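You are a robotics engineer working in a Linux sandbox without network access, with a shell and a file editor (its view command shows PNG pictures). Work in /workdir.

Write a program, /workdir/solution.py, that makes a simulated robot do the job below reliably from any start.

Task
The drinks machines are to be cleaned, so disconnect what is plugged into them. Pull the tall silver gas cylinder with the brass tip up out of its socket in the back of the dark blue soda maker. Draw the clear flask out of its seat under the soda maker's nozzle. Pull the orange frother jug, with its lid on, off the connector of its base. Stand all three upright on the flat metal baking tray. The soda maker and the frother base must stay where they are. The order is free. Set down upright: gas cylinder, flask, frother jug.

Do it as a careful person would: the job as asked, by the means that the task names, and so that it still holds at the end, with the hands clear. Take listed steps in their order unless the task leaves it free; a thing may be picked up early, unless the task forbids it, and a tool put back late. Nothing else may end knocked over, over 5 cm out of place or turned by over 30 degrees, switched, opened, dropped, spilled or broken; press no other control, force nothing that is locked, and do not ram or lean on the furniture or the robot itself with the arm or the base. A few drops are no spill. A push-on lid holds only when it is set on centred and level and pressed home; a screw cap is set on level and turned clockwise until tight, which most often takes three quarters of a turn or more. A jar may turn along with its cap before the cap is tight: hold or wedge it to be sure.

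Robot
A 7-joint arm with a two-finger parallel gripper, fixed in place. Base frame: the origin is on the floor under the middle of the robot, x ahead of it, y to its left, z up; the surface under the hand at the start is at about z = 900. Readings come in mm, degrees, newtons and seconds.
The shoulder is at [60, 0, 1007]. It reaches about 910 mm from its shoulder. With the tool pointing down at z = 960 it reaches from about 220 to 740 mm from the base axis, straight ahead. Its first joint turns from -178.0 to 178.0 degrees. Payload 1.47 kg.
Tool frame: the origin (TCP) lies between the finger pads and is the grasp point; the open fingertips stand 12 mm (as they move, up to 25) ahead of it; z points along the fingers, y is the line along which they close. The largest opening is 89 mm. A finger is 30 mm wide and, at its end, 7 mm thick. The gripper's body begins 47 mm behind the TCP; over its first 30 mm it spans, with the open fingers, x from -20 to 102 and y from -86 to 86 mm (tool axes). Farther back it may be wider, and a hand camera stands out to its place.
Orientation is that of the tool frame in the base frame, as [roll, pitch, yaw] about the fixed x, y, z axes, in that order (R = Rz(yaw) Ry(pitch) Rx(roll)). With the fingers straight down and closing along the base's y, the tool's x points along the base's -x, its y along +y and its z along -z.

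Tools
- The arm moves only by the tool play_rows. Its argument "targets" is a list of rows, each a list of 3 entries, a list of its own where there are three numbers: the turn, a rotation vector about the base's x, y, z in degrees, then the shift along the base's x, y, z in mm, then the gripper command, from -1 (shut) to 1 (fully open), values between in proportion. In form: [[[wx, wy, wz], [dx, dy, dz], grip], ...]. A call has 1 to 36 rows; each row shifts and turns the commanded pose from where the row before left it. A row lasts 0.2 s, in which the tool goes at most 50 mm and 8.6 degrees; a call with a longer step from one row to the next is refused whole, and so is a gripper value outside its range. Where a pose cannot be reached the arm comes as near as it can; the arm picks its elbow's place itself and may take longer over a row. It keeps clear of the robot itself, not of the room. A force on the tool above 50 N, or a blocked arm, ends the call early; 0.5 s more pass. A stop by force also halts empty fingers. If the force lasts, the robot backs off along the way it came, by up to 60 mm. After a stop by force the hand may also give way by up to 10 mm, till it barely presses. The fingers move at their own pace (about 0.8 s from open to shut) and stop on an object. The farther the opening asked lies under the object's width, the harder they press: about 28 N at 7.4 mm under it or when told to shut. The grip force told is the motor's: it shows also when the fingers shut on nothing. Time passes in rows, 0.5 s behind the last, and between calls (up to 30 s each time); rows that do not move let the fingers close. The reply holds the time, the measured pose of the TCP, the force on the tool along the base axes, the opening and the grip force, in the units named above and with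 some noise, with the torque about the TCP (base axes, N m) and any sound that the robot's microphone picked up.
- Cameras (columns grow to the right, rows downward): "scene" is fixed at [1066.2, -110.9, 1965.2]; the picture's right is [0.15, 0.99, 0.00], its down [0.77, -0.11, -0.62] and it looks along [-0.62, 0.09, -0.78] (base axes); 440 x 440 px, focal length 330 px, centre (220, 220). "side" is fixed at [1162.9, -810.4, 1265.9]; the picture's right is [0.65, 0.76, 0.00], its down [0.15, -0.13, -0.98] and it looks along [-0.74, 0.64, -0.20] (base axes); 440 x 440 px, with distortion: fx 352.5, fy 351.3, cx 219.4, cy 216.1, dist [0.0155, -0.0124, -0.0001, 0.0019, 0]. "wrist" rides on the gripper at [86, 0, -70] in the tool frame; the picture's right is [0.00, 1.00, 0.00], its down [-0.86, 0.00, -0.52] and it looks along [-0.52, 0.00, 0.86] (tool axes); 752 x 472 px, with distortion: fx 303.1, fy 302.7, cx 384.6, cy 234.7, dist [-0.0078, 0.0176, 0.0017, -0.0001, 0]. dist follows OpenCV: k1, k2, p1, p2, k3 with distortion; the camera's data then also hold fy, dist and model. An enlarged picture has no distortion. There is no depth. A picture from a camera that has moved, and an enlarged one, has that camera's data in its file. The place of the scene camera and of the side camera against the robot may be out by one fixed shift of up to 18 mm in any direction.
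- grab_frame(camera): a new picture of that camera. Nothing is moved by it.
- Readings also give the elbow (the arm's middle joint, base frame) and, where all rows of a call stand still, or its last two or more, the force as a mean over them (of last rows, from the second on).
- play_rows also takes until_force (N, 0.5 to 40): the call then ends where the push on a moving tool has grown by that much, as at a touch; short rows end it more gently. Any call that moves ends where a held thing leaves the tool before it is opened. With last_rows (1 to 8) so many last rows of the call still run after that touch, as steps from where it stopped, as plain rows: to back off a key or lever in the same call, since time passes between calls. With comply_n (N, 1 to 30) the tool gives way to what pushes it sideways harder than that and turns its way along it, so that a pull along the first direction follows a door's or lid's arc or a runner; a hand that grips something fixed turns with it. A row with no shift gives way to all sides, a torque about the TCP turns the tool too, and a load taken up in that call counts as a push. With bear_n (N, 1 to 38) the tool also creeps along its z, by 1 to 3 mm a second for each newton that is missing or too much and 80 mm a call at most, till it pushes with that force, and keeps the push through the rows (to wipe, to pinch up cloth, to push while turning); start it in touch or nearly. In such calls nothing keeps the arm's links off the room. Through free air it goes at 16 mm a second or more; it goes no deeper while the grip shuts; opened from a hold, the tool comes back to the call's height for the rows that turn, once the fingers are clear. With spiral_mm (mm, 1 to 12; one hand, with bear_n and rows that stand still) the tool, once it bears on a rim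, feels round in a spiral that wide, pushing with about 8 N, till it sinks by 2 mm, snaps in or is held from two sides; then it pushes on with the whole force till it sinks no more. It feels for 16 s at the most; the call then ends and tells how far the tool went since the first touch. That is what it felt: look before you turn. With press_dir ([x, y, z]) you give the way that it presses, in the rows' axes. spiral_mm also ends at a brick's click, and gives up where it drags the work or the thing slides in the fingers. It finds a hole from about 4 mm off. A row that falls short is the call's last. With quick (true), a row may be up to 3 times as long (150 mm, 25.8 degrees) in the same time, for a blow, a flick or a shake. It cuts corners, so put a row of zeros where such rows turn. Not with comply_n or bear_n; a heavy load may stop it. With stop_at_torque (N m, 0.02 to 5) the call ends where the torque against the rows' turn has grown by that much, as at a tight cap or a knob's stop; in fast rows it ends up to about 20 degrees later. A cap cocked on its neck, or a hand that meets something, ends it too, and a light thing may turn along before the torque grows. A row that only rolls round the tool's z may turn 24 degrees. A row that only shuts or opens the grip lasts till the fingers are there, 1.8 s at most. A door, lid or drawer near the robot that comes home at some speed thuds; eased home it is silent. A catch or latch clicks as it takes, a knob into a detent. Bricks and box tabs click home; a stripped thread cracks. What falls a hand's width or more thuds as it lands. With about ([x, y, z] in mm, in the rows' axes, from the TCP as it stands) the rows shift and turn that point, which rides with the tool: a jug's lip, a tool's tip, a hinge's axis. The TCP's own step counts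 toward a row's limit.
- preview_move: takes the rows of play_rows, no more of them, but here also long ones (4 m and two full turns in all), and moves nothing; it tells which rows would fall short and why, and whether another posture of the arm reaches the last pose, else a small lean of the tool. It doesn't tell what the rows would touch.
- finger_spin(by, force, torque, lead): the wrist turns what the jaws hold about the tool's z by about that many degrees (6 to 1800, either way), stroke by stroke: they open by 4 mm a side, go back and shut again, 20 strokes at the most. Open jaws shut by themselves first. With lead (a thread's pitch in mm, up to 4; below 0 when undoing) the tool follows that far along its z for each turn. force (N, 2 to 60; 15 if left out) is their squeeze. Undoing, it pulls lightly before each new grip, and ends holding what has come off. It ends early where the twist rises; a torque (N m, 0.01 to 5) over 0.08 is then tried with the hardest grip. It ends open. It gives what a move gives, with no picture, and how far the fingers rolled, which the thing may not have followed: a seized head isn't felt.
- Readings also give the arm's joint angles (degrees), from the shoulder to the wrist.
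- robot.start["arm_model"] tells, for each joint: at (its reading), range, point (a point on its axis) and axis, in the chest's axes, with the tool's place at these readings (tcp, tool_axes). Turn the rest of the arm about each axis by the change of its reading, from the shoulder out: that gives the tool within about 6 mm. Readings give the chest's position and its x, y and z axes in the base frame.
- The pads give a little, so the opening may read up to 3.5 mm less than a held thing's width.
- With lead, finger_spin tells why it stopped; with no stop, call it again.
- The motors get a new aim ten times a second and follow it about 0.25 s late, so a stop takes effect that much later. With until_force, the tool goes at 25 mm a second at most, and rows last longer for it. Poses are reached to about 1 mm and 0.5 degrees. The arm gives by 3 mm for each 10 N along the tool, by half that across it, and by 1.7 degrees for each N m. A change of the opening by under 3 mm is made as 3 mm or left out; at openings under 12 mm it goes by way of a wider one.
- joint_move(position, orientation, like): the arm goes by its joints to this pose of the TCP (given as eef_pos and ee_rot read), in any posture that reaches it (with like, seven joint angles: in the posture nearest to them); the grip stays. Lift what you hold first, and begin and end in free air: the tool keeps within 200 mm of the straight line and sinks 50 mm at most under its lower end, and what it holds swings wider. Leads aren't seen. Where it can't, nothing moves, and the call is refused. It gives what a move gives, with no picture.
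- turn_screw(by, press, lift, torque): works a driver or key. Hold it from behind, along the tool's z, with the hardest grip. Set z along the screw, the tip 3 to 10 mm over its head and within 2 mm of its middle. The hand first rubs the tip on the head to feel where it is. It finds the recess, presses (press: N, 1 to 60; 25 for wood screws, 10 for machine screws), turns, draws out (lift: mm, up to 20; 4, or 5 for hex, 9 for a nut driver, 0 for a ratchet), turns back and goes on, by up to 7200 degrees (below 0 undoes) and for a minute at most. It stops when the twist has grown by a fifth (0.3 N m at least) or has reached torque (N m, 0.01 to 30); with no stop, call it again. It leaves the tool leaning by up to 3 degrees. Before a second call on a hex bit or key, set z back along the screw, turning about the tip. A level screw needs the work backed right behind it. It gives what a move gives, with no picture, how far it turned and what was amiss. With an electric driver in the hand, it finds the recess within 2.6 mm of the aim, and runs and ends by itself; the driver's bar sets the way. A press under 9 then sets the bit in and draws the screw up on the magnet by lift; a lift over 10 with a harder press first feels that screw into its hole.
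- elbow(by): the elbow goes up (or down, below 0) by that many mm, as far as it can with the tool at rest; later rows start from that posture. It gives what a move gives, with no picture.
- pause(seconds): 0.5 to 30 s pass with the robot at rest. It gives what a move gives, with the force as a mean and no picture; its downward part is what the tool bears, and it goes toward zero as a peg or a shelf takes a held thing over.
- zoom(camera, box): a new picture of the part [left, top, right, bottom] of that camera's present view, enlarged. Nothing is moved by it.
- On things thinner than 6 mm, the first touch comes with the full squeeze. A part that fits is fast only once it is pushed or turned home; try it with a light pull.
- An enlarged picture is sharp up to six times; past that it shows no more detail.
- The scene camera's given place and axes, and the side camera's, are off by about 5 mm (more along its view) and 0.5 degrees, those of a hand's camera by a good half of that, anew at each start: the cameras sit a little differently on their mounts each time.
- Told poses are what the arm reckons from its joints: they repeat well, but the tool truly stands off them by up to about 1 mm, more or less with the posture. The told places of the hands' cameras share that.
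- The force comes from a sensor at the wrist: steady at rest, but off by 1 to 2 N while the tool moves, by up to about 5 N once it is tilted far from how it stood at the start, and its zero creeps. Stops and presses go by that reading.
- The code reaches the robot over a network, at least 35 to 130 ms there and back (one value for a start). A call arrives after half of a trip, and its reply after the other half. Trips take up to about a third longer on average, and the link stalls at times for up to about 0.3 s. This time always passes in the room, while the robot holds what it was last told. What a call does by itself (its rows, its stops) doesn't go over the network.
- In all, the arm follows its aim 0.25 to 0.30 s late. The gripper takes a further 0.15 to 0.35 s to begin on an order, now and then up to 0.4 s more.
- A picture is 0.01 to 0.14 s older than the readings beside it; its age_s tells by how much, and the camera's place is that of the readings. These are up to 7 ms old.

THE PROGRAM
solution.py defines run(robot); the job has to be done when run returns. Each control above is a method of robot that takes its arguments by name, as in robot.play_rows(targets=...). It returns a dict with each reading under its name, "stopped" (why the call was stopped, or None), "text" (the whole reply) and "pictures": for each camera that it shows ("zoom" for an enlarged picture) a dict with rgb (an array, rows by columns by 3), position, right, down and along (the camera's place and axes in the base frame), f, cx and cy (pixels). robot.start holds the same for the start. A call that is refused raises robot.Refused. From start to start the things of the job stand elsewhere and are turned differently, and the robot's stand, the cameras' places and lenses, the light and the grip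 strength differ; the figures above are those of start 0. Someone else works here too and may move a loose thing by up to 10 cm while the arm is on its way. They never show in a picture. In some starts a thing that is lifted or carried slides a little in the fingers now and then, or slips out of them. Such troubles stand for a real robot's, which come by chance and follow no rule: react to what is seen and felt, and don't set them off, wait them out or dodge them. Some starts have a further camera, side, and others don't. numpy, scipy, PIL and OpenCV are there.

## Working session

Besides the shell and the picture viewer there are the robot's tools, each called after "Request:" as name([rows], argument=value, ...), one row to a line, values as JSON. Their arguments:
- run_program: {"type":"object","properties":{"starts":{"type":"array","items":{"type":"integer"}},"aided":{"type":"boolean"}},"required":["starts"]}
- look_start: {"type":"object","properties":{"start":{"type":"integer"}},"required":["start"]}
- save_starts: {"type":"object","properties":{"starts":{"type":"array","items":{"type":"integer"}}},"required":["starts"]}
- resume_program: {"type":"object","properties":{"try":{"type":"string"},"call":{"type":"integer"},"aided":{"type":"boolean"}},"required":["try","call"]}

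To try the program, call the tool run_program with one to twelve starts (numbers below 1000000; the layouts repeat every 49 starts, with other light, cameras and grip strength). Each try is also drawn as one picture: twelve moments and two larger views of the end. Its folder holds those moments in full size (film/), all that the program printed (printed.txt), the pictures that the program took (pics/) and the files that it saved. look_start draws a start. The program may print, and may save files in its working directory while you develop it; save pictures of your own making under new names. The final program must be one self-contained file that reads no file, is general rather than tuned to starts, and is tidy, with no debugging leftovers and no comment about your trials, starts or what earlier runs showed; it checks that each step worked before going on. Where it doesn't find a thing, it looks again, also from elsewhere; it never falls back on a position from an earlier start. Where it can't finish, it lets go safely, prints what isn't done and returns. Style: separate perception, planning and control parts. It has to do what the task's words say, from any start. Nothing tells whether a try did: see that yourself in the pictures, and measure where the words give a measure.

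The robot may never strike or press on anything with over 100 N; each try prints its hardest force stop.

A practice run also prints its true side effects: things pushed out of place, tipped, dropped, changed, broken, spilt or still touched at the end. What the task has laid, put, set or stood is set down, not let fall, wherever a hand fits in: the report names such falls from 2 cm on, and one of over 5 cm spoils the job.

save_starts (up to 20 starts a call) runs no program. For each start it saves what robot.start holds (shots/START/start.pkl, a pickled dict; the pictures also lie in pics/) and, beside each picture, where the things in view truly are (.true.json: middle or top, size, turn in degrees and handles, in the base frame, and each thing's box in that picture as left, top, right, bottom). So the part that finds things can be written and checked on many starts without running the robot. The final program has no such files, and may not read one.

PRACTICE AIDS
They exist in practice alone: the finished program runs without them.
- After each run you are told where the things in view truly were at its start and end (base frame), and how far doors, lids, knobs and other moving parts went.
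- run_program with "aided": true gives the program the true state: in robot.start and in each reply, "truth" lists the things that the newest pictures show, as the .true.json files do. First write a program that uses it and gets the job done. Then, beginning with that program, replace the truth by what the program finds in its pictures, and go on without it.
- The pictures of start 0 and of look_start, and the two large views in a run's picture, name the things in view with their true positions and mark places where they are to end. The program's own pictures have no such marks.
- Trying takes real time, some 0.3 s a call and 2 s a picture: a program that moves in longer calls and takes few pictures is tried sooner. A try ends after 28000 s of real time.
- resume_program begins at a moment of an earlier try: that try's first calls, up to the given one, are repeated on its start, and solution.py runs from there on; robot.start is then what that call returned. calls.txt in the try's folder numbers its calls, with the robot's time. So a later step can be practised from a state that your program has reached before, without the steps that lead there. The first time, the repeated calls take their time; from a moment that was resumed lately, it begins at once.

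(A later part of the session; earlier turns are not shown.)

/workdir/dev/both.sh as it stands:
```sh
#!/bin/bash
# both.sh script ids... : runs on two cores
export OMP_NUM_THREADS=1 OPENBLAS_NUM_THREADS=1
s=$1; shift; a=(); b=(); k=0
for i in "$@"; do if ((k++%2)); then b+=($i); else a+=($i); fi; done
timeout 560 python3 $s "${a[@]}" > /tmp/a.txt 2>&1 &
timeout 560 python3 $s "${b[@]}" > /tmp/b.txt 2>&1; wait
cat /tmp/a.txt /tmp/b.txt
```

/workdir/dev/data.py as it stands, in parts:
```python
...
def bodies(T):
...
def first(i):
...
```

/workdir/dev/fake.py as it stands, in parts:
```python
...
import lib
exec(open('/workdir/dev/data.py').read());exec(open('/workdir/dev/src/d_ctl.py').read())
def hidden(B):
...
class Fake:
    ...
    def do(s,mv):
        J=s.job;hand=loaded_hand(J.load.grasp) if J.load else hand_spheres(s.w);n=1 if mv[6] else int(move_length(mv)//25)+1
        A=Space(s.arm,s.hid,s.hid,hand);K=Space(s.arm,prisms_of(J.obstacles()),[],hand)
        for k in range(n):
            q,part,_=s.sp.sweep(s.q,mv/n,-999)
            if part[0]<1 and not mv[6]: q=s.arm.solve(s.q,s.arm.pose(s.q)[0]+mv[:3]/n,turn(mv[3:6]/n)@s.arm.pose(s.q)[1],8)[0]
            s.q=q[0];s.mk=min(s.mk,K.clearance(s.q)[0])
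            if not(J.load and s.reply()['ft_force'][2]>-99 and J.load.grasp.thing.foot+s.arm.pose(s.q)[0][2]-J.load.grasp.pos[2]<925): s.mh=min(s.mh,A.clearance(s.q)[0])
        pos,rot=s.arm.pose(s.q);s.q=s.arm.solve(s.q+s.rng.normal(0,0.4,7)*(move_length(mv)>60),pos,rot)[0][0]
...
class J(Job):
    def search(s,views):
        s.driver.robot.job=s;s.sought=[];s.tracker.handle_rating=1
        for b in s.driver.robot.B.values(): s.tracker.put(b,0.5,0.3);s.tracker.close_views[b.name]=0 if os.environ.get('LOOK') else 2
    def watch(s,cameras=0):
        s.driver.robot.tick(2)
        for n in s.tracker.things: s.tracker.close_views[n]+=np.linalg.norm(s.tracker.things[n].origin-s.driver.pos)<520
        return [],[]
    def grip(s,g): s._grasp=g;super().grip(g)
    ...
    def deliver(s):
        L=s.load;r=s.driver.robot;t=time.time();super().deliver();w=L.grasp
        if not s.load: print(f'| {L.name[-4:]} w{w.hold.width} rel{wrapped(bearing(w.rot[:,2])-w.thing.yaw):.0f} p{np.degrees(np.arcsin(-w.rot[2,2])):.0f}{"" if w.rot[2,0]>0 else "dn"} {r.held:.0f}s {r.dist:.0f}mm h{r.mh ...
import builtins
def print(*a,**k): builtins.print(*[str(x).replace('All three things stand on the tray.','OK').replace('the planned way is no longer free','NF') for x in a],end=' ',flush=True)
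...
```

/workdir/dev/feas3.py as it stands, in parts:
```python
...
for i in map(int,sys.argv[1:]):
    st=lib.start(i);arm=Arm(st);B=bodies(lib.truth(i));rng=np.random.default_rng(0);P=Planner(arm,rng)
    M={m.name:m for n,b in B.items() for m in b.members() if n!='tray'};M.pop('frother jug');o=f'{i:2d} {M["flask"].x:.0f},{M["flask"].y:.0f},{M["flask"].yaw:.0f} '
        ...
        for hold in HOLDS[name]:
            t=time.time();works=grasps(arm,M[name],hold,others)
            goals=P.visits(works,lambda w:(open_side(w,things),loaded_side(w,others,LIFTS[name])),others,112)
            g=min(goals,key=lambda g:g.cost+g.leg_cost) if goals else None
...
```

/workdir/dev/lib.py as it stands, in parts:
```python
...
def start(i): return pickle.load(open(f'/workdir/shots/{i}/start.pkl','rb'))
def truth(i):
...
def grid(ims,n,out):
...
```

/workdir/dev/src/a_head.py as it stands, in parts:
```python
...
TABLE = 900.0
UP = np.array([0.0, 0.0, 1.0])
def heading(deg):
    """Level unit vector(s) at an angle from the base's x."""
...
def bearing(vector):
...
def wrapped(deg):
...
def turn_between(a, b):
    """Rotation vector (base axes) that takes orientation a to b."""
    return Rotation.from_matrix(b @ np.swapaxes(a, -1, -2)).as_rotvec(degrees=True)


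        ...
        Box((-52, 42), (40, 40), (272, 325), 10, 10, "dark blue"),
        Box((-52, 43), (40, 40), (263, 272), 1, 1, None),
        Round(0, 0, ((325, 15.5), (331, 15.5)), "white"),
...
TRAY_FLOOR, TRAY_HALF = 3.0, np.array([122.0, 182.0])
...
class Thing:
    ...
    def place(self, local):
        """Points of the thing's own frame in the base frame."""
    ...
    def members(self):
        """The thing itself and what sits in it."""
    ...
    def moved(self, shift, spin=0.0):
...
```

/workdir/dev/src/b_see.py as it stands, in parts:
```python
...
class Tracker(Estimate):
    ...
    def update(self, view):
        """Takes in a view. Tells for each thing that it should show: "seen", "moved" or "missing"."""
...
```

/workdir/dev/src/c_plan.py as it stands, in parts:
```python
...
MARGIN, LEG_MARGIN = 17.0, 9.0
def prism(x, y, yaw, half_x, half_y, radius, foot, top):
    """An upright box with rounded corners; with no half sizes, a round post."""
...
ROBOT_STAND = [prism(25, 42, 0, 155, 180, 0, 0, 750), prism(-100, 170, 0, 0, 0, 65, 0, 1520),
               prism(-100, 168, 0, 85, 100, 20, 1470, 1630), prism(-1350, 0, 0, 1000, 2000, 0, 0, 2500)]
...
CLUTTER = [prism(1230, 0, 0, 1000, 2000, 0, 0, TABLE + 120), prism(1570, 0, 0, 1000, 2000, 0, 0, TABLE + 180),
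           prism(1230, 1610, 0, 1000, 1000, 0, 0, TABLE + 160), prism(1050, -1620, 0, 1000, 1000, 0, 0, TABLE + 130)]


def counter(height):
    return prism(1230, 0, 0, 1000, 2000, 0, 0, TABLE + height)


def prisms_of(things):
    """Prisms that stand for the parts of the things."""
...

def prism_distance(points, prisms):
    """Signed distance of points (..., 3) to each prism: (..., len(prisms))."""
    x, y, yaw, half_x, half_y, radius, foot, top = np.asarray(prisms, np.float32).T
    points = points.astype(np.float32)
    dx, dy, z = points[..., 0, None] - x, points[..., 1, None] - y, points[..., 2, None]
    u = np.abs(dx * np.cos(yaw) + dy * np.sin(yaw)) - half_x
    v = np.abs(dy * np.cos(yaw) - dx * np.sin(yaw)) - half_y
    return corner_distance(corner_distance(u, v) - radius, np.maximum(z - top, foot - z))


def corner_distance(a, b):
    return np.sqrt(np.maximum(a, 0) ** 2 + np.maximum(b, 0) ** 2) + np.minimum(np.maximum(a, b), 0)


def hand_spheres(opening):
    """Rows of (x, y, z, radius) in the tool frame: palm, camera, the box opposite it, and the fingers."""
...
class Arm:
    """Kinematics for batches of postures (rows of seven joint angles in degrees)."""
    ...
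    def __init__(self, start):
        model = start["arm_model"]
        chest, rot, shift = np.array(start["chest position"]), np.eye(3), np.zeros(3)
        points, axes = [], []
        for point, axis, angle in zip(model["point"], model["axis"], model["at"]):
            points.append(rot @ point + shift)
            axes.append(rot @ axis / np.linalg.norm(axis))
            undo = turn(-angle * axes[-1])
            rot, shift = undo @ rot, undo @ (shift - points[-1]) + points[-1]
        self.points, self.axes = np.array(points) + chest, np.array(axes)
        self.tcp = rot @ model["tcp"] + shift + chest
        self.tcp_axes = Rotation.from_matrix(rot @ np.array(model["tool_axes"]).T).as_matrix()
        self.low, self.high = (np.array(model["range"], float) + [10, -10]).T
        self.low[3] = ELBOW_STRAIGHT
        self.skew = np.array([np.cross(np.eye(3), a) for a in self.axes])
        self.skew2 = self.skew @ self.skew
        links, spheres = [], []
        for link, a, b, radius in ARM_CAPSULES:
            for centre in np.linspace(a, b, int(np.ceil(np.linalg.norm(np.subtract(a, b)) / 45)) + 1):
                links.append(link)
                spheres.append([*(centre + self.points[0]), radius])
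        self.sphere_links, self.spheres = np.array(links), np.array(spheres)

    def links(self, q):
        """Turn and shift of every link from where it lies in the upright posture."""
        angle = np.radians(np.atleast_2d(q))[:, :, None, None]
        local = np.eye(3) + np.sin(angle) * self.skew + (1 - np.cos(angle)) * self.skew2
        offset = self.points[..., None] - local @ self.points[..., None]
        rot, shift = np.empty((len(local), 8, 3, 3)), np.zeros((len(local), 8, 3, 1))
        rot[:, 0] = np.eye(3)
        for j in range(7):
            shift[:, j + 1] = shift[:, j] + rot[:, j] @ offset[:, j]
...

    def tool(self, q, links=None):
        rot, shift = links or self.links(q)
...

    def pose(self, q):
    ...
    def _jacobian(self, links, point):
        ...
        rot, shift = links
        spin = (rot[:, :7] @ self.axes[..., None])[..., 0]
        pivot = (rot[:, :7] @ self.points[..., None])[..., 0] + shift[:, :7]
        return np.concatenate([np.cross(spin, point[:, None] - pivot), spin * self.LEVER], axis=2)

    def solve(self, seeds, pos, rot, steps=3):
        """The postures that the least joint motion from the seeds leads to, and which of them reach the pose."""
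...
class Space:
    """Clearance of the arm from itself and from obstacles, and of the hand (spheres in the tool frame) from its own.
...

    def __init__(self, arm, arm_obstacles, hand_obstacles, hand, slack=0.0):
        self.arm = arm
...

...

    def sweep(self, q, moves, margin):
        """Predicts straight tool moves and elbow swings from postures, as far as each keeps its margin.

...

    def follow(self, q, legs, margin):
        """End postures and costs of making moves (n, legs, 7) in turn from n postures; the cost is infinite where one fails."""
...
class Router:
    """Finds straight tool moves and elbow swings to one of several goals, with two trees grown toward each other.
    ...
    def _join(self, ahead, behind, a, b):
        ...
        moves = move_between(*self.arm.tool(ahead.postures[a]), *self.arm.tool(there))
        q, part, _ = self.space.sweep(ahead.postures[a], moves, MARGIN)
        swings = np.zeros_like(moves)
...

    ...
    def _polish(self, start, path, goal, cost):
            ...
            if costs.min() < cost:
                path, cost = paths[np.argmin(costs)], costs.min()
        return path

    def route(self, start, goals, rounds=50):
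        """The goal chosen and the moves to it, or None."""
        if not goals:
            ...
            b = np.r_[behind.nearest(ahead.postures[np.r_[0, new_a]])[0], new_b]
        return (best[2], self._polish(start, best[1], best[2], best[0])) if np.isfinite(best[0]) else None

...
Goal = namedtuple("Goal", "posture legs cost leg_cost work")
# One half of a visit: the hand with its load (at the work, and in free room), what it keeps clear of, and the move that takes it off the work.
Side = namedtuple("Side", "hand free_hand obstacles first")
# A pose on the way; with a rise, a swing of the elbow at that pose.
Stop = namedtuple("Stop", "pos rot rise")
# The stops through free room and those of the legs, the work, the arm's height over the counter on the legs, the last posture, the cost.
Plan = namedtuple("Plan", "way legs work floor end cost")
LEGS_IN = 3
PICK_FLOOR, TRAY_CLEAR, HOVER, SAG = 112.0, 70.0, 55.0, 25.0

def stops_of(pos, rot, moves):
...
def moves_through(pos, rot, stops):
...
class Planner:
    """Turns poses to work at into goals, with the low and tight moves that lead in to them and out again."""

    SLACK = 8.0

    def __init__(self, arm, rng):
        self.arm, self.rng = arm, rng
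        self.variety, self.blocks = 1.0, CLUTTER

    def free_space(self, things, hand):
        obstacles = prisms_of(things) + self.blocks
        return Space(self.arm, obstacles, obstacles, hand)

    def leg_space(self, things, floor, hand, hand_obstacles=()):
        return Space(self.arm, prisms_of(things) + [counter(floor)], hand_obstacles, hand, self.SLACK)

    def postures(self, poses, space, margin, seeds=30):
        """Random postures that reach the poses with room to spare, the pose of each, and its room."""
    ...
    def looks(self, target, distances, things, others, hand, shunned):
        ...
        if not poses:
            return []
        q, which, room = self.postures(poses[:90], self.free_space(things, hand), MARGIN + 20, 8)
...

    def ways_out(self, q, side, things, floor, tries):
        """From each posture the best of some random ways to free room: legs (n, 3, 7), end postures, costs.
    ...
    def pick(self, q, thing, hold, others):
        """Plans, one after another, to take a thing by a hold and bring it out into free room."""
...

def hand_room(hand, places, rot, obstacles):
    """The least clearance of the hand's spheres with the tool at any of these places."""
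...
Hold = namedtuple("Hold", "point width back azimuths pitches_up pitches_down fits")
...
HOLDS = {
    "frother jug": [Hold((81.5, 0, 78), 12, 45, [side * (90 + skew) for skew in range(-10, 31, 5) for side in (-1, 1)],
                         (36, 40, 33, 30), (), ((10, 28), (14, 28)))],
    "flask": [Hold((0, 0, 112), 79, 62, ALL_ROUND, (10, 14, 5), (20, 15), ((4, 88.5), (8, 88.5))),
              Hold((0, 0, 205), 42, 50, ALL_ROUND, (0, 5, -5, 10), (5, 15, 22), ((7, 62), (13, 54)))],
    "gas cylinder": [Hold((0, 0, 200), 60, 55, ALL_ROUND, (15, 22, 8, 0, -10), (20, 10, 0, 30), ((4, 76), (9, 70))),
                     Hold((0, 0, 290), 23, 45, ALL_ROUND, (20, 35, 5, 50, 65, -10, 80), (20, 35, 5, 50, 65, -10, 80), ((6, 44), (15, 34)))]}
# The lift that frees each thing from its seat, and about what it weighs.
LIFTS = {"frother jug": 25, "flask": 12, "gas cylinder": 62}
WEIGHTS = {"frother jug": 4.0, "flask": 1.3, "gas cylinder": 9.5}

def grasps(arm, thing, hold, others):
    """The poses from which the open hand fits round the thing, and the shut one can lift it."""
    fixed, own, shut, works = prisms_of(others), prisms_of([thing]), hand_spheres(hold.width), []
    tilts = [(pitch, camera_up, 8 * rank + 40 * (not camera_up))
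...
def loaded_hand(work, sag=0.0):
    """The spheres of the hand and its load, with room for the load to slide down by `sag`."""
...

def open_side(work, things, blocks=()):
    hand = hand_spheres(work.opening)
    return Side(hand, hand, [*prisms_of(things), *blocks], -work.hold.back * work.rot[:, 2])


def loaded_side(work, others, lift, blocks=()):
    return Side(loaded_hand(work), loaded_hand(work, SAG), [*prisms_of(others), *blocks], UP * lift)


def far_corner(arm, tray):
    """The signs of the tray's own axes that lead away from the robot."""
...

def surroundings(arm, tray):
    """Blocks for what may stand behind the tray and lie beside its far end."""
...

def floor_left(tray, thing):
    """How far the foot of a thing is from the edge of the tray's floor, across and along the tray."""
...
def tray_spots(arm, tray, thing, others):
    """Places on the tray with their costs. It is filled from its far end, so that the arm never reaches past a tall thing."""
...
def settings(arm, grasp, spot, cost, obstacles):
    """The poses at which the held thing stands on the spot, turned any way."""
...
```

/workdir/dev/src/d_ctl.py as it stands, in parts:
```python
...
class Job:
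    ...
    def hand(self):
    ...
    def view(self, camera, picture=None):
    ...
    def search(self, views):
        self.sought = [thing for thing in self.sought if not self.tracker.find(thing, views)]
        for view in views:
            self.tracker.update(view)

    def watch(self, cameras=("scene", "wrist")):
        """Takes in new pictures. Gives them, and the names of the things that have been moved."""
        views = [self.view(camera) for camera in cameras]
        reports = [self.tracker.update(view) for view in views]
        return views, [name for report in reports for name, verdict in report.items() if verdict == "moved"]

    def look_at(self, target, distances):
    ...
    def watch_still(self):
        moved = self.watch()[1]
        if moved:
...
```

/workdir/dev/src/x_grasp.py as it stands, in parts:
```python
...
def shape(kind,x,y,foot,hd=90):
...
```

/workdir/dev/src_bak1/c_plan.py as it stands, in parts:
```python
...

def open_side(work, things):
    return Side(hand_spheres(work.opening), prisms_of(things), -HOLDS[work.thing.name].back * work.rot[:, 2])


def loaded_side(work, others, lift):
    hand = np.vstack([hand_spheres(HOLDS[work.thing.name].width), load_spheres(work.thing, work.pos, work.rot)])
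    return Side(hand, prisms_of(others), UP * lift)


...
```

```bash
cd /workdir; export OMP_NUM_THREADS=1 OPENBLAS_NUM_THREADS=1; python3 - <<'E'
import re
p='dev/src/a_head.py';s=open(p).read()
s=s.replace('''    return Rotation.from_matrix(b @ np.swapaxes(a, -1, -2)).as_rotvec(degrees=True)
''','''    m = b @ np.swapaxes(a, -1, -2)
    axis = m[..., (2, 0, 1), (1, 2, 0)] - m[..., (1, 2, 0), (2, 0, 1)]
    sine = np.sqrt((axis * axis).sum(axis=-1, keepdims=True)) + 1e-12
    return axis / sine * np.degrees(np.arctan2(sine, np.einsum("...ii", m)[..., None] - 1))
''')
open(p,'w').write(s)
p='dev/src/c_plan.py';s=open(p).read()
i=s.index('def prism_distance');j=s.index('def corner_distance')
s=s[:i]+'''def prism_distance(points, prisms):
    """Signed distance of points (..., 3) to each prism: (..., len(prisms))."""
    return paired_distance(points[..., None, :].astype(np.float32), np.asarray(prisms, np.float32))


def paired_distance(points, prisms):
    x, y, yaw, half_x, half_y, radius, foot, top = (prisms[..., k] for k in range(8))
    dx, dy, z, cos, sin = points[..., 0] - x, points[..., 1] - y, points[..., 2], np.cos(yaw), np.sin(yaw)
    level = corner_distance(np.abs(dx * cos + dy * sin) - half_x, np.abs(dy * cos - dx * sin) - half_y)
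    return corner_distance(level - radius, np.maximum(z - top, foot - z))


'''+s[j:]
i=s.index('        self.skew = np.array');j=s.index('        links, spheres = [], []')
s=s[:i]+'''        self.twists = np.zeros((7, 4, 4))
        self.twists[:, :3, :3] = [np.cross(np.eye(3), axis) for axis in self.axes]
        self.twists[:, :3, 3] = np.cross(self.points, self.axes)
        self.twists2 = self.twists @ self.twists
'''+s[j:]
i=s.index('        angle = np.radians(np.atleast_2d(q))');j=s.index('    def tool(self')
s=s[:i]+'''        angle = np.radians(np.atleast_2d(q)).T[:, :, None, None]
        frames = np.empty((8, angle.shape[1], 4, 4))
        frames[0], frames[1:] = np.eye(4), np.eye(4) + np.sin(angle) * self.twists[:, None] + (1 - np.cos(angle)) * self.twists2[:, None]
        for j in range(2, 8):
            frames[j] = frames[j - 1] @ frames[j]
        return frames[..., :3, :3].swapaxes(0, 1), frames[..., :3, 3].swapaxes(0, 1)

'''+s[j:]
s=s.replace('''        spin = (rot[:, :7] @ self.axes[..., None])[..., 0]
        pivot = (rot[:, :7] @ self.points[..., None])[..., 0] + shift[:, :7]
        return np.concatenate([np.cross(spin, point[:, None] - pivot), spin * self.LEVER], axis=2)
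''','''        spin, pivot = np.einsum("njab,kjb->knja", rot[:, :7], (self.axes, self.points))
        lever, ahead, behind = point[:, None] - pivot - shift[:, :7], [1, 2, 0], [2, 0, 1]
        return np.concatenate([spin[..., ahead] * lever[..., behind] - spin[..., behind] * lever[..., ahead], spin * self.LEVER], axis=2)
''')
i=s.index('    def __init__(self, arm, arm_obstacles');j=s.index('    def sweep(self')
s=s[:i]+'''    CLUSTER = 8

    def __init__(self, arm, arm_obstacles, hand_obstacles, hand, slack=0.0):
        self.arm = arm
        parts = [arm.spheres[arm.sphere_links == link] for link in range(7)]
        parts.append(np.column_stack([hand[:, :3] @ arm.tcp_axes.T + arm.tcp, hand[:, 3] - slack]))
        clusters = [(link, cluster) for link, part in enumerate(parts) for cluster in self._clusters(part)]
        self.links, spheres = np.array([link for link, _ in clusters]), np.array([cluster for _, cluster in clusters])
        self.centres, self.radii = spheres[..., :3].astype(np.float32), spheres[..., 3].astype(np.float32)
        self.spread = (np.linalg.norm(self.centres - self.centres[:, :1], axis=2) + self.radii).max(axis=1) - self.radii[:, 0]
        self.prisms = np.array([*arm_obstacles, *hand_obstacles, *ROBOT_STAND], np.float32)
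        is_hand, index = self.links[:, None] == 7, np.arange(len(self.prisms))
        for_arm, for_hand = index < len(arm_obstacles), index >= len(arm_obstacles)
        self.meetings = np.nonzero((self.links[:, None] >= 2) & (np.where(is_hand, for_hand, for_arm) | (index >= len(index) - len(ROBOT_STAND))))
        self.pairs = np.nonzero(self.links[:, None] - self.links >= 4 - is_hand)

    def _clusters(self, spheres):
        """Equal groups of spheres that lie close together, each with a central one first."""
        if len(spheres) > self.CLUSTER:
            ordered = spheres[np.argsort(spheres[:, np.ptp(spheres[:, :3], axis=0).argmax()], kind="stable")]
            cut = self.CLUSTER * int(np.ceil(len(spheres) / self.CLUSTER) // 2)
            return self._clusters(ordered[:cut]) + self._clusters(ordered[cut:])
        spans = (np.linalg.norm(spheres[:, None, :3] - spheres[:, :3], axis=2) + spheres[:, 3]).max(axis=1) - spheres[:, 3]
        return [np.resize(spheres[np.argsort(spans)], (self.CLUSTER, 4))]

    def clearance(self, q):
        """The least gap at each posture. A cluster is gone through only where its first sphere comes near that gap."""
        rot, shift = (part[:, self.links].astype(np.float32) for part in self.arm.links(q))
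        centres, radii = self.centres @ rot.swapaxes(2, 3) + shift[:, :, None], self.radii
        (cluster, obstacle), (a, b) = self.meetings, self.pairs
        outer = paired_distance(centres[:, cluster, 0], self.prisms[obstacle]) - radii[cluster, 0]
        inner = np.linalg.norm(centres[:, a, 0] - centres[:, b, 0], axis=2) - radii[a, 0] - radii[b, 0]
        room = np.minimum(outer.min(axis=1), inner.min(axis=1))
        i, k = np.nonzero(outer - self.spread[cluster] < room[:, None])
        np.minimum.at(room, i, (paired_distance(centres[i, cluster[k]], self.prisms[obstacle[k], None]) - radii[cluster[k]]).min(axis=1))
        i, k = np.nonzero(inner - self.spread[a] - self.spread[b] < room[:, None])
        gaps = np.linalg.norm(centres[i, a[k], :, None] - centres[i, b[k], None], axis=3) - radii[a[k], :, None] - radii[b[k], None]
        np.minimum.at(room, i, gaps.min(axis=(1, 2)))
        return room

'''+s[j:]
open(p,'w').write(s)
E
cat > /tmp/cmp.py <<'E'
import time
exec(open('/workdir/dev/data.py').read())
O={};exec('\n'.join(open(f'/workdir/dev/src_bak2/{p}.py').read() for p in ('a_head','b_see','c_plan')),O)
st=lib.start(3);B=bodies(lib.truth(3));M=[m for b in B.values() for m in b.members()];rng=np.random.default_rng(0)
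arm=Arm(st);oa=O['Arm'](st);obs=prisms_of(M)+CLUTTER;print(len(obs))
w=grasps(arm,M[1],HOLDS['flask'][1],[M[0]])[0];hand=loaded_hand(w,25);print(len(hand))
A=Space(arm,obs,obs,hand);Bq=O['Space'](oa,obs,obs,hand);print(len(A.links),len(A.meetings[0]),len(A.pairs[0]),A.spread.round())
for n in (1,10,50,200):
    q=np.array(st['joint angles'])+rng.normal(0,30,(n,7))
    for nm,f in (('new',A.clearance),('old',Bq.clearance),('links',arm.links),('olinks',oa.links)):
        t=time.time()
        for k in range(20): r=f(q)
        print(n,nm,f'{(time.time()-t)*50:.2f}ms',end=' | ')
    p,R=arm.tool(q+1)
    for nm,a in (('solve',arm),('osolve',oa)):
        t=time.time()
        for k in range(20): r=a.solve(q,p,R)
        print(n,nm,f'{(time.time()-t)*50:.2f}ms',end=' | ')
    print(np.abs(A.clearance(q)-Bq.clearance(q)).max(),np.abs(arm.solve(q,p,R)[0]-oa.solve(q,p,R)[0]).max())
E
python3 /tmp/cmp.py
```

```text
62
61
15 858 46 [ 85.  40. 105.  76.  87. 102.  72.  46.  87.  44.  56.  65.  61.  99.  25.]
1 new 0.18ms | 1 old 0.31ms | 1 links 0.02ms | 1 olinks 0.06ms | 1 solve 0.29ms | 1 osolve 0.39ms | 3.8146973e-06 2.4158453015843406e-13
10 new 0.55ms | 10 old 1.59ms | 10 links 0.03ms | 10 olinks 0.06ms | 10 solve 0.44ms | 10 osolve 0.72ms | 0.00012207031 2.8563817977556027e-12
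50 new 1.64ms | 50 old 8.98ms | 50 links 0.07ms | 50 olinks 0.11ms | 50 solve 0.85ms | 50 osolve 1.13ms | 0.0001411438 2.1458390619955026e-12
200 new 8.08ms | 200 old 38.49ms | 200 links 0.15ms | 200 olinks 0.28ms | 200 solve 2.57ms | 200 osolve 3.02ms | 0.00024414062 1.261923898709938e-11
```

```bash
cd /workdir; python3 - <<'E'
exec(open('/workdir/dev/data.py').read())
ims=[]
for i in (5,4):
    st=lib.start(i)
    for c in ('scene','side'):
        ims.append(cv2.resize(st['pictures'][c]['rgb'][:,:,::-1],None,fx=1.6,fy=1.6,interpolation=cv2.INTER_CUBIC))
lib.grid(ims,2,'dev/m1.png')
for n,t in lib.truth(5).items(): print(n,t['centre'],t.get('size'),t.get('yaw'))
E
```

```text
gas cylinder [537.0, 356.0, 1073.0] [60.0, 60.0, 305.0] -84.0
baking tray [570.0, -408.0, 909.0] [390.0, 270.0, 18.0] -90.0
soda flask [414.0, 342.0, 1028.0] [80.0, 78.0, 215.0] -84.0
frother jug [560.0, 522.0, 987.0] [136.0, 92.0, 125.0] 90.0
soda maker [468.0, 348.0, 1075.0] [124.0, 218.0, 350.0] -84.0
milk frother base [577.0, 500.0, 915.0] [116.0, 150.0, 29.0] 90.0
citrus press lever [472.0, -71.0, 1428.0] None None
citrus press ram [550.0, -120.0, 1209.0] None None
gas key [414.0, 342.0, 1228.0] None None
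lever citrus press [535.0, -120.0, 1095.0] [168.0, 230.0, 390.0] 90.0
soda maker head [418.0, 342.0, 1197.0] None None
lettuce heart leaf [640.0, 85.0, 911.0] [87.0, 57.0, 13.0] 90.0
```

View /workdir/dev/m1.png

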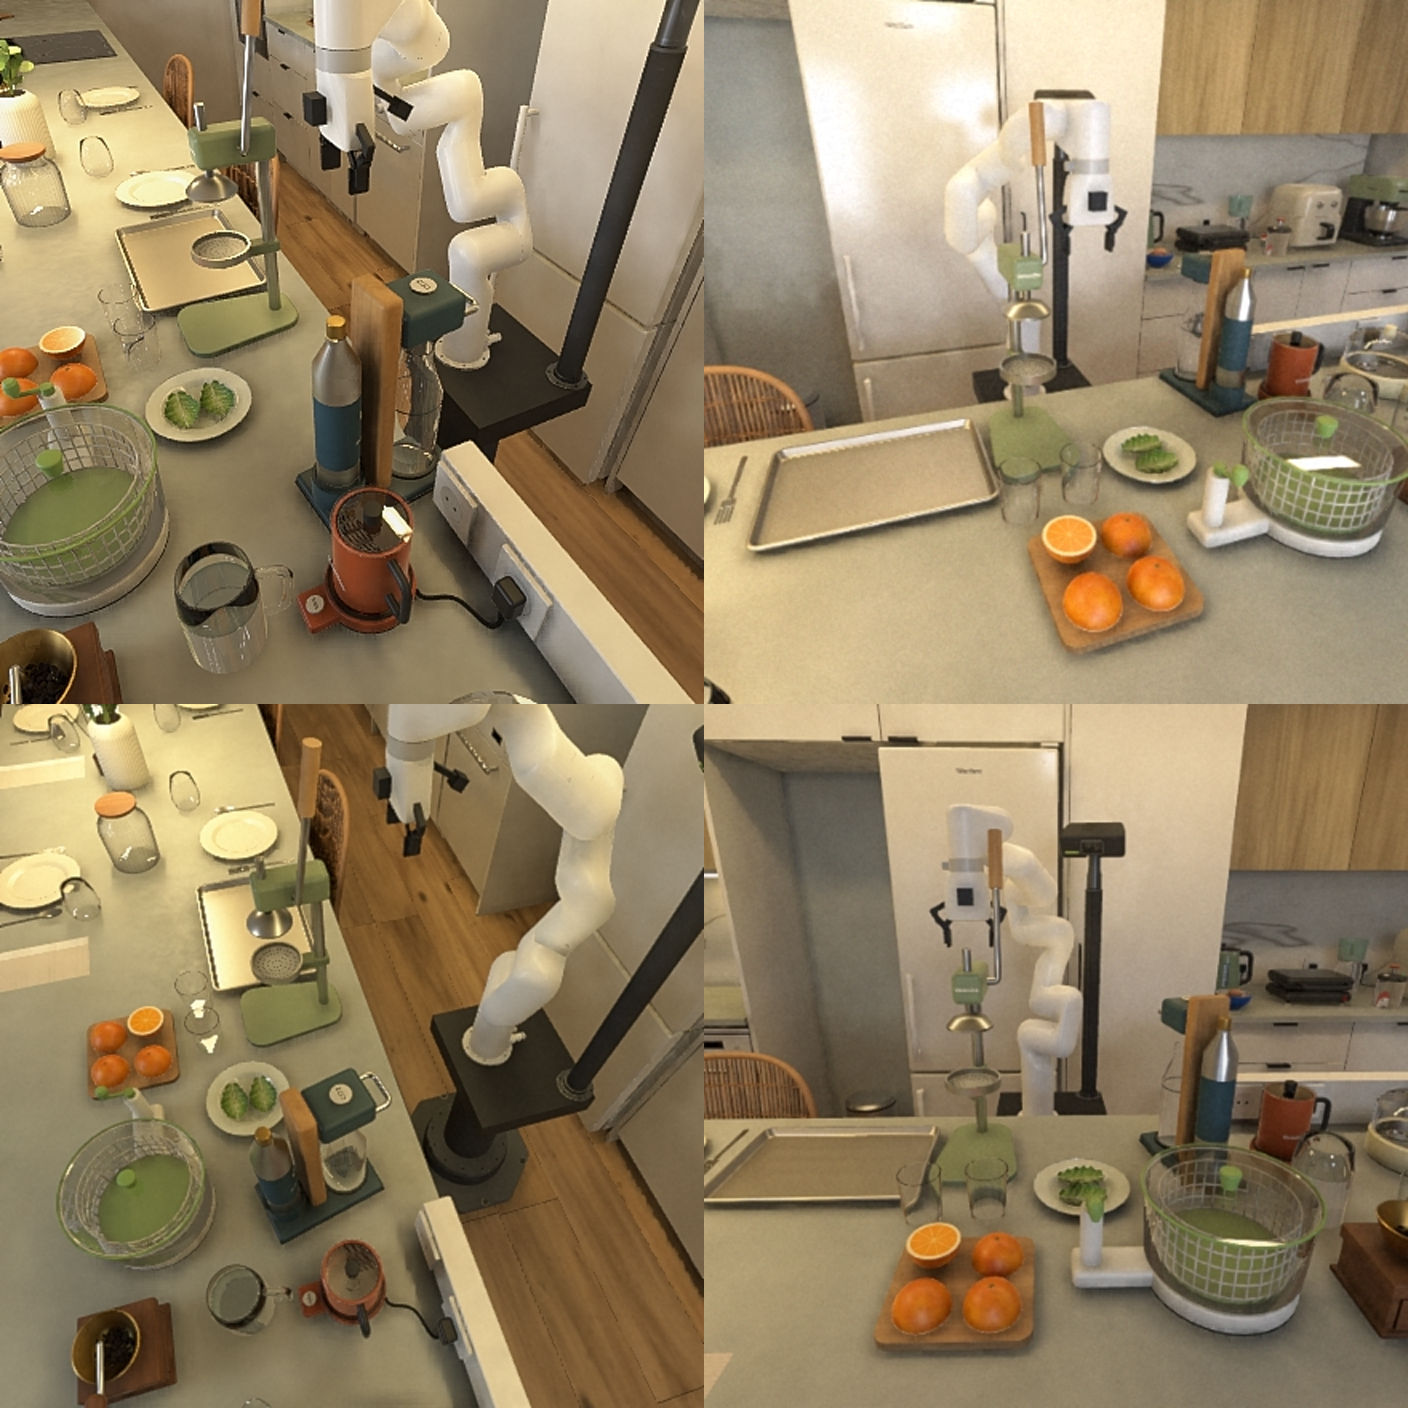

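```bash
cd /workdir; export OMP_NUM_THREADS=1 OPENBLAS_NUM_THREADS=1; python3 - <<'E'
p='dev/src/a_head.py';s=open(p).read()
s=s.replace("(40, 40), (263, 272), 1, 1, None)","(40, 40), (266, 272), 1, 1, None)")
open(p,'w').write(s)
p='dev/src/c_plan.py';s=open(p).read()
s=s.replace('''def counter(height):
    return prism(1230, 0, 0, 1000, 2000, 0, 0, TABLE + height)

''','''# On the low moves, the arm itself keeps above this.
COUNTER = prism(1230, 0, 0, 1000, 2000, 0, 0, TABLE + 70)
''').replace('''TABLE + 130)]


# On the low''','''TABLE + 130)]
# On the low''')
s=s.replace('''# One half of a visit: the hand with its load (at the work, and in free room), what it keeps clear of, and the move that takes it off the work.
Side = namedtuple("Side", "hand free_hand obstacles first")''','''# One half of a visit: the hand with its load (at the work, and in free room), the things about, and the move that takes it off the work.
Side = namedtuple("Side", "hand free_hand things first")''')
s=s.replace('''# The stops through free room and those of the legs, the work, the arm's height over the counter on the legs, the last posture, the cost.
Plan = namedtuple("Plan", "way legs work floor end cost")
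LEGS_IN = 3
PICK_FLOOR, TRAY_CLEAR, HOVER, SAG = 112.0, 70.0, 55.0, 25.0''','''# The stops through free room and those of the legs, the work, the last posture and the cost.
Plan = namedtuple("Plan", "way legs work end cost")
LEGS_IN = 3
HOVER, SAG = 55.0, 25.0''')
s=s.replace('''    SLACK = 8.0

    def __init__(self, arm, rng):
        self.arm, self.rng = arm, rng
        self.variety, self.blocks = 1.0, CLUTTER

    def free_space(self, things, hand):
        obstacles = prisms_of(things) + self.blocks
        return Space(self.arm, obstacles, obstacles, hand)

    def leg_space(self, things, floor, hand, hand_obstacles=()):
        return Space(self.arm, prisms_of(things) + [counter(floor)], hand_obstacles, hand, self.SLACK)
''','''    SLACK, BATCH, FAILED = 8.0, 64, 1e4

    def __init__(self, arm, rng):
        self.arm, self.rng = arm, rng
        self.variety, self.blocks = 1.0, []

    def free_space(self, things, hand):
        obstacles = prisms_of(things) + CLUTTER
        return Space(self.arm, obstacles, obstacles, hand)

    def leg_space(self, things, hand, for_hand=True):
        obstacles = prisms_of(things) + self.blocks
        return Space(self.arm, obstacles + [COUNTER], obstacles if for_hand else [], hand, self.SLACK)
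''')
i=s.index('    def ways_out(self');j=s.index('def hand_room(')
s=s[:i]+'''    def random_ways(self, q, hand):
        """For each posture a level move and a steep one that takes the hand up above the clutter: (n, 2, 7)."""
        rng, count, (pos, rot) = self.rng, len(q), self.arm.tool(q)
        ways, inward = np.zeros((count, 2, 7)), bearing(self.arm.points[0] - pos)
        way = np.where(rng.random(count) < 0.4, bearing(-rot[:, :, 2]) + rng.normal(0, 25, count), inward + rng.uniform(-150, 150, count))
        reach = rng.uniform(20, 180, count) * (rng.random(count) < 0.7)
        to_radial = wrapped(inward + 180 - bearing(rot[:, :, 2])) * (np.abs(rot[:, 2, 2]) < 0.8)
        lowest = (pos[:, None, 2] + rot[:, 2] @ hand[:, :3].T - hand[:, 3]).min(axis=1)
        rise = np.maximum(0, rng.choice([block[7] for block in CLUTTER[:2]], count) + MARGIN + rng.uniform(8, 40, count) - lowest)
        drift = rise * rng.uniform(0, 1.2, count) * (rng.random(count) < 0.7)
        ways[:, 0, :3] = heading(way) * reach[:, None]
        ways[:, 0, 5] = np.clip(to_radial * rng.uniform(-0.3, 0.8, count), -reach / 2, reach / 2) * (rng.random(count) < 0.7)
        ways[:, 1, :3] = heading(inward + rng.normal(0, 45, count)) * drift[:, None] + UP * rise[:, None]
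        ways[:, 1, 5] = np.clip(to_radial * rng.uniform(-0.2, 0.6, count), -rise / 2, rise / 2) * (rng.random(count) < 0.6)
        return ways

    def ways_out(self, q, side):
        """From each posture a way to free room: its legs (n, 3, 7), end posture and cost, which is infinite where none is found.

        After the side's first move random ways are tried, then, as long as that helps, ways near those that did best.
        """
        rng, space, free = self.rng, self.leg_space(side.things, side.hand), self.free_space(side.things, side.free_hand)
        legs, costs = np.zeros((len(q), 3, 7)), np.full(len(q), np.inf)
        legs[:, 0, :3] = side.first
        off, first_costs = space.follow(q, legs[:, :1], LEG_MARGIN)
        able, ends, best = np.nonzero(np.isfinite(first_costs))[0], off.copy(), np.inf
        which = rng.choice(able, self.BATCH if len(able) else 0)
        ways, tried = self.random_ways(off[which], side.free_hand), []
        while len(able) and len(tried) < 6 * self.BATCH:
            middle, level_part, level_cost = space.sweep(off[which], ways[:, 0], LEG_MARGIN + 1)
            end, steep_part, steep_cost = space.sweep(middle, ways[:, 1], LEG_MARGIN + 1)
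            made = ways * np.column_stack([level_part, steep_part])[..., None]
            reach, drift = np.linalg.norm(made[..., :2], axis=2).T
            lack = MARGIN + 3 - free.clearance(end)
            scores = np.where(lack > 0, self.FAILED + 5 * lack - reach, level_cost + steep_cost + 0.3 * reach + 0.1 * drift)
            for i, way, posture, score in zip(which, made, end, scores):
                if score < min(costs[i], self.FAILED / 2):
                    legs[i, 1:], ends[i], costs[i] = way, posture, score
            if scores.min() < 60 or scores.min() > best - 15:
                break
            best, tried = scores.min(), sorted(tried + list(zip(scores, which, ways)), key=lambda entry: entry[0])
            _, which, ways = map(np.array, zip(*(tried[k] for k in rng.integers(6, size=self.BATCH))))
            which = np.where(rng.random(self.BATCH) < 0.3, rng.choice(able, self.BATCH), which)
            ways += rng.normal(0, [[30, 30, 0, 0, 0, 12, 0], [30, 30, 20, 0, 0, 10, 0]], ways.shape) * rng.random((self.BATCH, 2, 1))
        return legs, ends, costs

    def visits(self, works, sides, things, wanted=7):
        """Goals at the best of the works; `sides` gives a work's way in (backward) and its way out."""
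        works = sorted(works, key=lambda work: work.cost + self.variety * self.rng.uniform(0, 60))[:120]
        if not works:
            return []
        q, which, room = self.postures(works, self.leg_space(things, hand_spheres(40), for_hand=False), LEG_MARGIN + 1, 40)
        order = {i: works[i].cost + 6 * max(0, 40 - room[which == i].max()) + self.variety * self.rng.uniform(0, 30) for i in set(which)}
        goals, served = [], 0
        for i in (sorted(order, key=order.get) * 2)[:45]:
            mine = q[which == i][np.argsort(-np.minimum(room[which == i], 30), kind="stable")[:8]]
            way_in, way_out = sides(works[i])
            legs_out, _, cost_out = self.ways_out(mine, way_out)
            made = np.isfinite(cost_out)
            if not made.any():
                continue
            legs_in, starts, cost_in = self.ways_out(mine[made], way_in)
            for start, a, b, cost in zip(starts, legs_in, legs_out[made], cost_in + cost_out[made]):
                if np.isfinite(cost):
                    goals.append(Goal(start, np.vstack([-a[::-1], b]), works[i].cost + 0.2 * cost, 0.3 * cost, works[i]))
            served += np.isfinite(cost_in).any()
            if served == wanted:
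                break
        return goals

    def plan(self, q, goals, things, hand, upright=False):
        """The way from a posture to the best of the goals, or None."""
        router = Router(self.free_space(things, hand), self.leg_space(things, hand, for_hand=False), self.rng, upright)
        found = router.route(q, goals)
        if not found:
            return None
        goal, moves, cost = found
        stops = stops_of(*self.arm.pose(q), [*moves, *goal.legs])
        end = router.space.follow(q, np.array([[*moves, *goal.legs]]), -np.inf)[0][0]
        return Plan(stops[:len(moves)], stops[len(moves):], goal.work, end, cost)

    def still_free(self, q, plan, things, hand):
        """Whether the rest of a plan can be made from this posture, with a little leeway on the margins."""
        moves = moves_through(*self.arm.pose(q), plan.way + plan.legs)[None]
        q, way_cost = self.free_space(things, hand).follow(q, moves[:, :len(plan.way)], MARGIN - 5)
        leg_cost = self.leg_space(things, hand, for_hand=False).follow(q, moves[:, len(plan.way):], LEG_MARGIN - 4)[1]
        return np.isfinite(way_cost + leg_cost)[0]

    def picks(self, q, thing, hold, others):
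        """Plans, each with another grasp, to take a thing by a hold and bring it out into free room."""
        things, works = others + [thing], grasps(self.arm, thing, hold, others, self.blocks)
        goals = self.visits(works, lambda work: (open_side(work, things), loaded_side(work, others, LIFTS[thing.name])), others)
        while plan := self.plan(q, goals, things, hand_spheres(hold.fits[0][1])):
            yield plan
            goals = [goal for goal in goals if goal.work is not plan.work]

    def carry(self, q, grasp, tray, others):
        """A plan to stand the held thing on the tray, keeping it upright all the way."""
        works = [work for spot, cost in tray_spots(self.arm, tray, grasp.thing, others)
                 for work in settings(self.arm, grasp, spot, cost, prisms_of(others) + self.blocks)]
        goals = self.visits(works, lambda work: (loaded_side(work, others, HOVER), open_side(work, others + [work.thing])), others)
        return self.plan(q, goals, others, loaded_hand(grasp, SAG), upright=True)

    def transfer(self, q, thing, tray, others):
        """Plans to pick a thing up and to carry it to the tray: the best of a few, by the safest hold that allows any."""
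        for hold in HOLDS[thing.name]:
            pairs = [(pick, carry) for pick in islice(self.picks(q, thing, hold, others), 3) if (carry := self.carry(pick.end, pick.work, tray, others))]
            if pairs:
                return min(pairs, key=lambda pair: pair[0].cost + 2 * pair[1].cost)
        return None


'''+s[j:]
s=s.replace('''                path, cost = paths[np.argmin(costs)], costs.min()
        return path
''','''                path, cost = paths[np.argmin(costs)], costs.min()
        return path, cost
''').replace('"""The goal chosen and the moves to it, or None."""','"""The goal chosen, the moves to it and their cost, or None."""').replace("return (best[2], self._polish(start, best[1], best[2], best[0]))","return (best[2], *self._polish(start, best[1], best[2], best[0]))")
s=s.replace("def grasps(arm, thing, hold, others):","def grasps(arm, thing, hold, others, blocks):").replace("fixed, own, shut, works = prisms_of(others), ","fixed, own, shut, works = prisms_of(others) + blocks, ")
s=s.replace('''def open_side(work, things, blocks=()):
    hand = hand_spheres(work.opening)
    return Side(hand, hand, [*prisms_of(things), *blocks], -work.hold.back * work.rot[:, 2])


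def loaded_side(work, others, lift, blocks=()):
    return Side(loaded_hand(work), loaded_hand(work, SAG), [*prisms_of(others), *blocks], UP * lift)
''','''def open_side(work, things):
    hand = hand_spheres(work.opening)
    return Side(hand, hand, things, -work.hold.back * work.rot[:, 2])


def loaded_side(work, others, lift):
    return Side(loaded_hand(work), loaded_hand(work, SAG), others, UP * lift)
''')
i=s.index('def surroundings(');j=s.index('def floor_left(')
s=s[:i]+'''def surroundings(arm, things):
    """Blocks that bound the clearings in which the hand may go low: round the tray, and round the machines."""
    blocks = []
    if tray := things.get("tray"):
        u, v = far_corner(arm, tray) * (TRAY_HALF + 330)
        blocks += [prism(*tray.place([u, 0, 0])[:2], tray.yaw, 300, 600, 0, 0, TABLE + 110),
                   prism(*tray.place([0, v, 0])[:2], tray.yaw, 600, 300, 0, 0, TABLE + 35)]
    if base := things.get("frother base"):
        blocks += [prism(base.x + np.mean(x), base.y + np.mean(y), 0, np.ptp(x) / 2, np.ptp(y) / 2, 0, 0, TABLE + height)
                   for x, y, height in ROUND_THE_FROTHER]
    return blocks


'''+s[j:]
s=s.replace('''def far_corner(arm, tray):''','''# Blocks (x and y from the frother base, height): the socket rail that it is plugged into, and what may stand behind and beside it.
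ROUND_THE_FROTHER = [((-208, -142), (-88, 1000), 115), ((102, 800), (-85, 1000), 152), ((180, 800), (-400, 1000), 182), ((-140, 800), (165, 1000), 162)]


def far_corner(arm, tray):''')
s=s.replace('LIFTS = {"frother jug": 25, "flask": 12,','LIFTS = {"frother jug": 25, "flask": 15,')
s=s.replace('Hold((81.5, 0, 78), 12, 45,','Hold((81.5, 0, 78), 12, 38,').replace('79, 62, ALL','79, 40, ALL').replace('42, 50, ALL','42, 32, ALL').replace('60, 55, ALL','60, 40, ALL').replace('23, 45, ALL','23, 35, ALL')
s=s.replace('''        q, part, _ = self.space.sweep(ahead''','''        q, part, _ = self.space.sweep(ahead''')
open(p,'w').write(s)
p='dev/src/d_ctl.py';s=open(p).read()
s=s.replace('''        for view in views:
            self.tracker.update(view)

    def watch''','''        self.take_in(views)

    def take_in(self, views):
        """Updates what is known from the views, and gives the names of the things that have been moved."""
        reports = [self.tracker.update(view) for view in views]
        self.planner.blocks = surroundings(self.arm, self.tracker.things)
        return [name for report in reports for name, verdict in report.items() if verdict == "moved"]

    def watch''').replace('''        """Takes in new pictures. Gives them, and the names of the things that have been moved."""
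        views = [self.view(camera) for camera in cameras]
        reports = [self.tracker.update(view) for view in views]
        return views, [name for report in reports for name, verdict in report.items() if verdict == "moved"]
''','''        return self.take_in([self.view(camera) for camera in cameras])
''').replace("self.watch()[1]","self.watch()")
open(p,'w').write(s)
p='dev/fake.py';s=open(p).read()
s=s.replace("s.tracker.close_views[b.name]=0 if os.environ.get('LOOK') else 2","s.tracker.close_views[b.name]=0 if os.environ.get('LOOK') else 2\n        s.take_in([])").replace("return [],[]","return []")
s=s.replace("s.mh=min(s.mh,A.clearance(s.q)[0])","""
                c=A.clearance(s.q)[0]
                if c<s.mh:
                    s.mh=c;s.who=''
                    if c<15: k=np.argmin([Space(s.arm,[h],[h],hand).clearance(s.q)[0] for h in s.hid]);s.who=f'({"spinner glassjug rail plug bowl glasses plate tray".split()[k]},{"arm" if Space(s.arm,[s.hid[k]],[],hand).clearance(s.q)[0]<c+.1 else "hand"},{"L" if J.load else ""}{s.arm.pose(s.q)[0].round().astype(int).tolist()})'""")
s=s.replace("h{r.mh:.0f} ","h{r.mh:.0f}{r.who} ")
s=s.replace("import builtins","""_tr=Planner.transfer
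def tr(s,*a):
    r=_tr(s,*a)
    if r: print(f'<{r[0].cost:.0f}+{r[1].cost:.0f}>')
    return r
Planner.transfer=tr
import builtins""")
open(p,'w').write(s)
p='dev/feas3.py';s=open(p).read()
s=s.replace("P=Planner(arm,rng)","P=Planner(arm,rng);P.blocks=surroundings(arm,B)").replace("hold,others)\n","hold,others,P.blocks)\n").replace(",others,112)",",others)")
open(p,'w').write(s)
E
dev/both.sh dev/feas3.py 0 1 2 3 4 5 6 7 8 9 10 11 12 13 14 15 16 17 18 19 20 21 22 24 25 26 27 28 29
```

```text
 0 518,295,7 | lask79 43/15 rel115 p10 o88.5 c90 215 3s | nder60 332/32 rel-5 p15 o76 c36 59 2s 
 2 458,66,-1 | lask79 164/21 rel-120 p20dn o88.5 c145 221 6s | nder60 332/24 rel-15 p15 o76 c36 59 2s 
 4 521,298,-167 | lask79 177/22 rel175 p10 o88.5 c81 166 3s | nder60 0/0  0s | nder23 20/15 rel-90 p5 o34 c148 180 2s 
 6 413,283,-175 | lask79 177/27 rel175 p10 o88.5 c81 163 3s | nder60 10/0  1s | nder23 174/19 rel-65 p20 o44 c59 89 3s 
 8 580,259,-1 | lask79 0/0  0s | lask42 56/0  7s | nder60 332/41 rel-15 p15 o76 c36 62 2s 
10 611,323,-26 | lask79 40/11 rel115 p15dn o88.5 c143 317 7s | nder60 297/36 rel10 p15 o76 c36 59 2s 
12 391,287,174 | lask79 201/24 rel165 p10 o88.5 c81 159 3s | nder60 74/7 rel-40 p8 o76 c115 164 8s 
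14 370,288,86 | lask79 63/28 rel-120 p10 o88.5 c81 158 3s | nder60 332/28 rel-20 p15 o76 c36 57 2s 
16 412,288,105 | lask79 82/23 rel-120 p10 o88.5 c81 170 3s | nder60 332/2 rel35 p22 o76 c99 151 2s 
18 420,315,108 | lask79 52/25 rel-120 p10 o88.5 c81 161 2s | nder60 332/39 rel-35 p8 o76 c86 124 2s 
20 532,336,-7 | lask79 56/19 rel115 p10 o88.5 c90 199 3s | nder60 323/29 rel-25 p15 o76 c36 56 2s 
22 370,119,99 | lask79 207/17 rel165 p10 o88.5 c81 186 4s | nder60 26/13 rel-45 p-0 o70 c113 176 2s 
25 434,153,73 | lask79 189/22 rel-115 p10 o88.5 c90 166 3s | nder60 177/24 rel-15 p15 o76 c36 60 2s 
27 334,244,89 | lask79 124/11 rel-120 p10 o88.5 c81 188 5s | nder60 332/22 rel-20 p15 o76 c36 61 2s 
29 471,271,9 | lask79 22/1 rel110 p10 o88.5 c123 231 1s | nder60 332/23 rel-10 p15 o76 c36 58 3s 
 1 355,112,-102 | lask79 207/12 rel160 p10 o88.5 c81 170 3s | nder60 262/25 rel5 p15 o76 c36 79 2s 
 3 524,328,-9 | lask79 41/10 rel120 p15dn o88.5 c129 265 13s | nder60 328/24 rel15 p15 o76 c36 58 2s 
 5 414,342,-174 | lask79 165/21 rel-160 p10 o88.5 c81 167 2s | nder60 9/0  0s | nder23 102/26 rel-65 p20 o44 c74 103 2s 
 7 322,208,-94 | lask79 207/10 rel160 p10 o88.5 c81 170 3s | nder60 164/20 rel25 p22 o76 c43 83 4s 
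 9 336,262,178 | lask79 201/12 rel165 p10 o88.5 c81 168 3s | nder60 120/10 rel-30 p15 o76 c50 90 3s 
11 488,294,-10 | lask79 33/10 rel125 p20dn o88.5 c141 263 7s | nder60 323/24 rel10 p15 o76 c36 63 2s 
13 565,268,-30 | lask79 0/0  0s | lask42 69/10 rel100 p5 o62 c53 168 5s | nder60 327/34 rel15 p15 o76 c36 59 2s 
15 372,297,102 | lask79 135/17 rel-120 p10 o88.5 c101 187 3s | nder60 298/20 rel-45 p8 o70 c107 134 2s 
17 487,271,-15 | lask79 39/6 rel130 p20dn o88.5 c145 264 12s | nder60 324/26 rel-5 p22 o76 c43 74 2s 
19 309,297,119 | lask79 113/12 rel-160 p10 o88.5 c81 173 3s | nder60 332/9 rel25 p15 o76 c36 68 2s 
21 348,334,79 | lask79 30/0  7s | lask42 156/11 rel-105 p-0 o62 c40 117 4s | nder60 332/20 rel0 p15 o76 c36 65 2s 
24 489,344,170 | lask79 154/21 rel175 p10 o88.5 c81 156 3s | nder60 7/5 rel-55 p-0dn o70 c181 238 1s 
26 415,177,-80 | lask79 207/14 rel115 p10 o88.5 c101 195 4s | nder60 219/25 rel5 p15 o76 c36 70 2s 
28 300,344,175 | lask79 178/14 rel155 p10 o88.5 c81 159 3s | nder60 143/19 rel-25 p22 o76 c43 82 2s 
```

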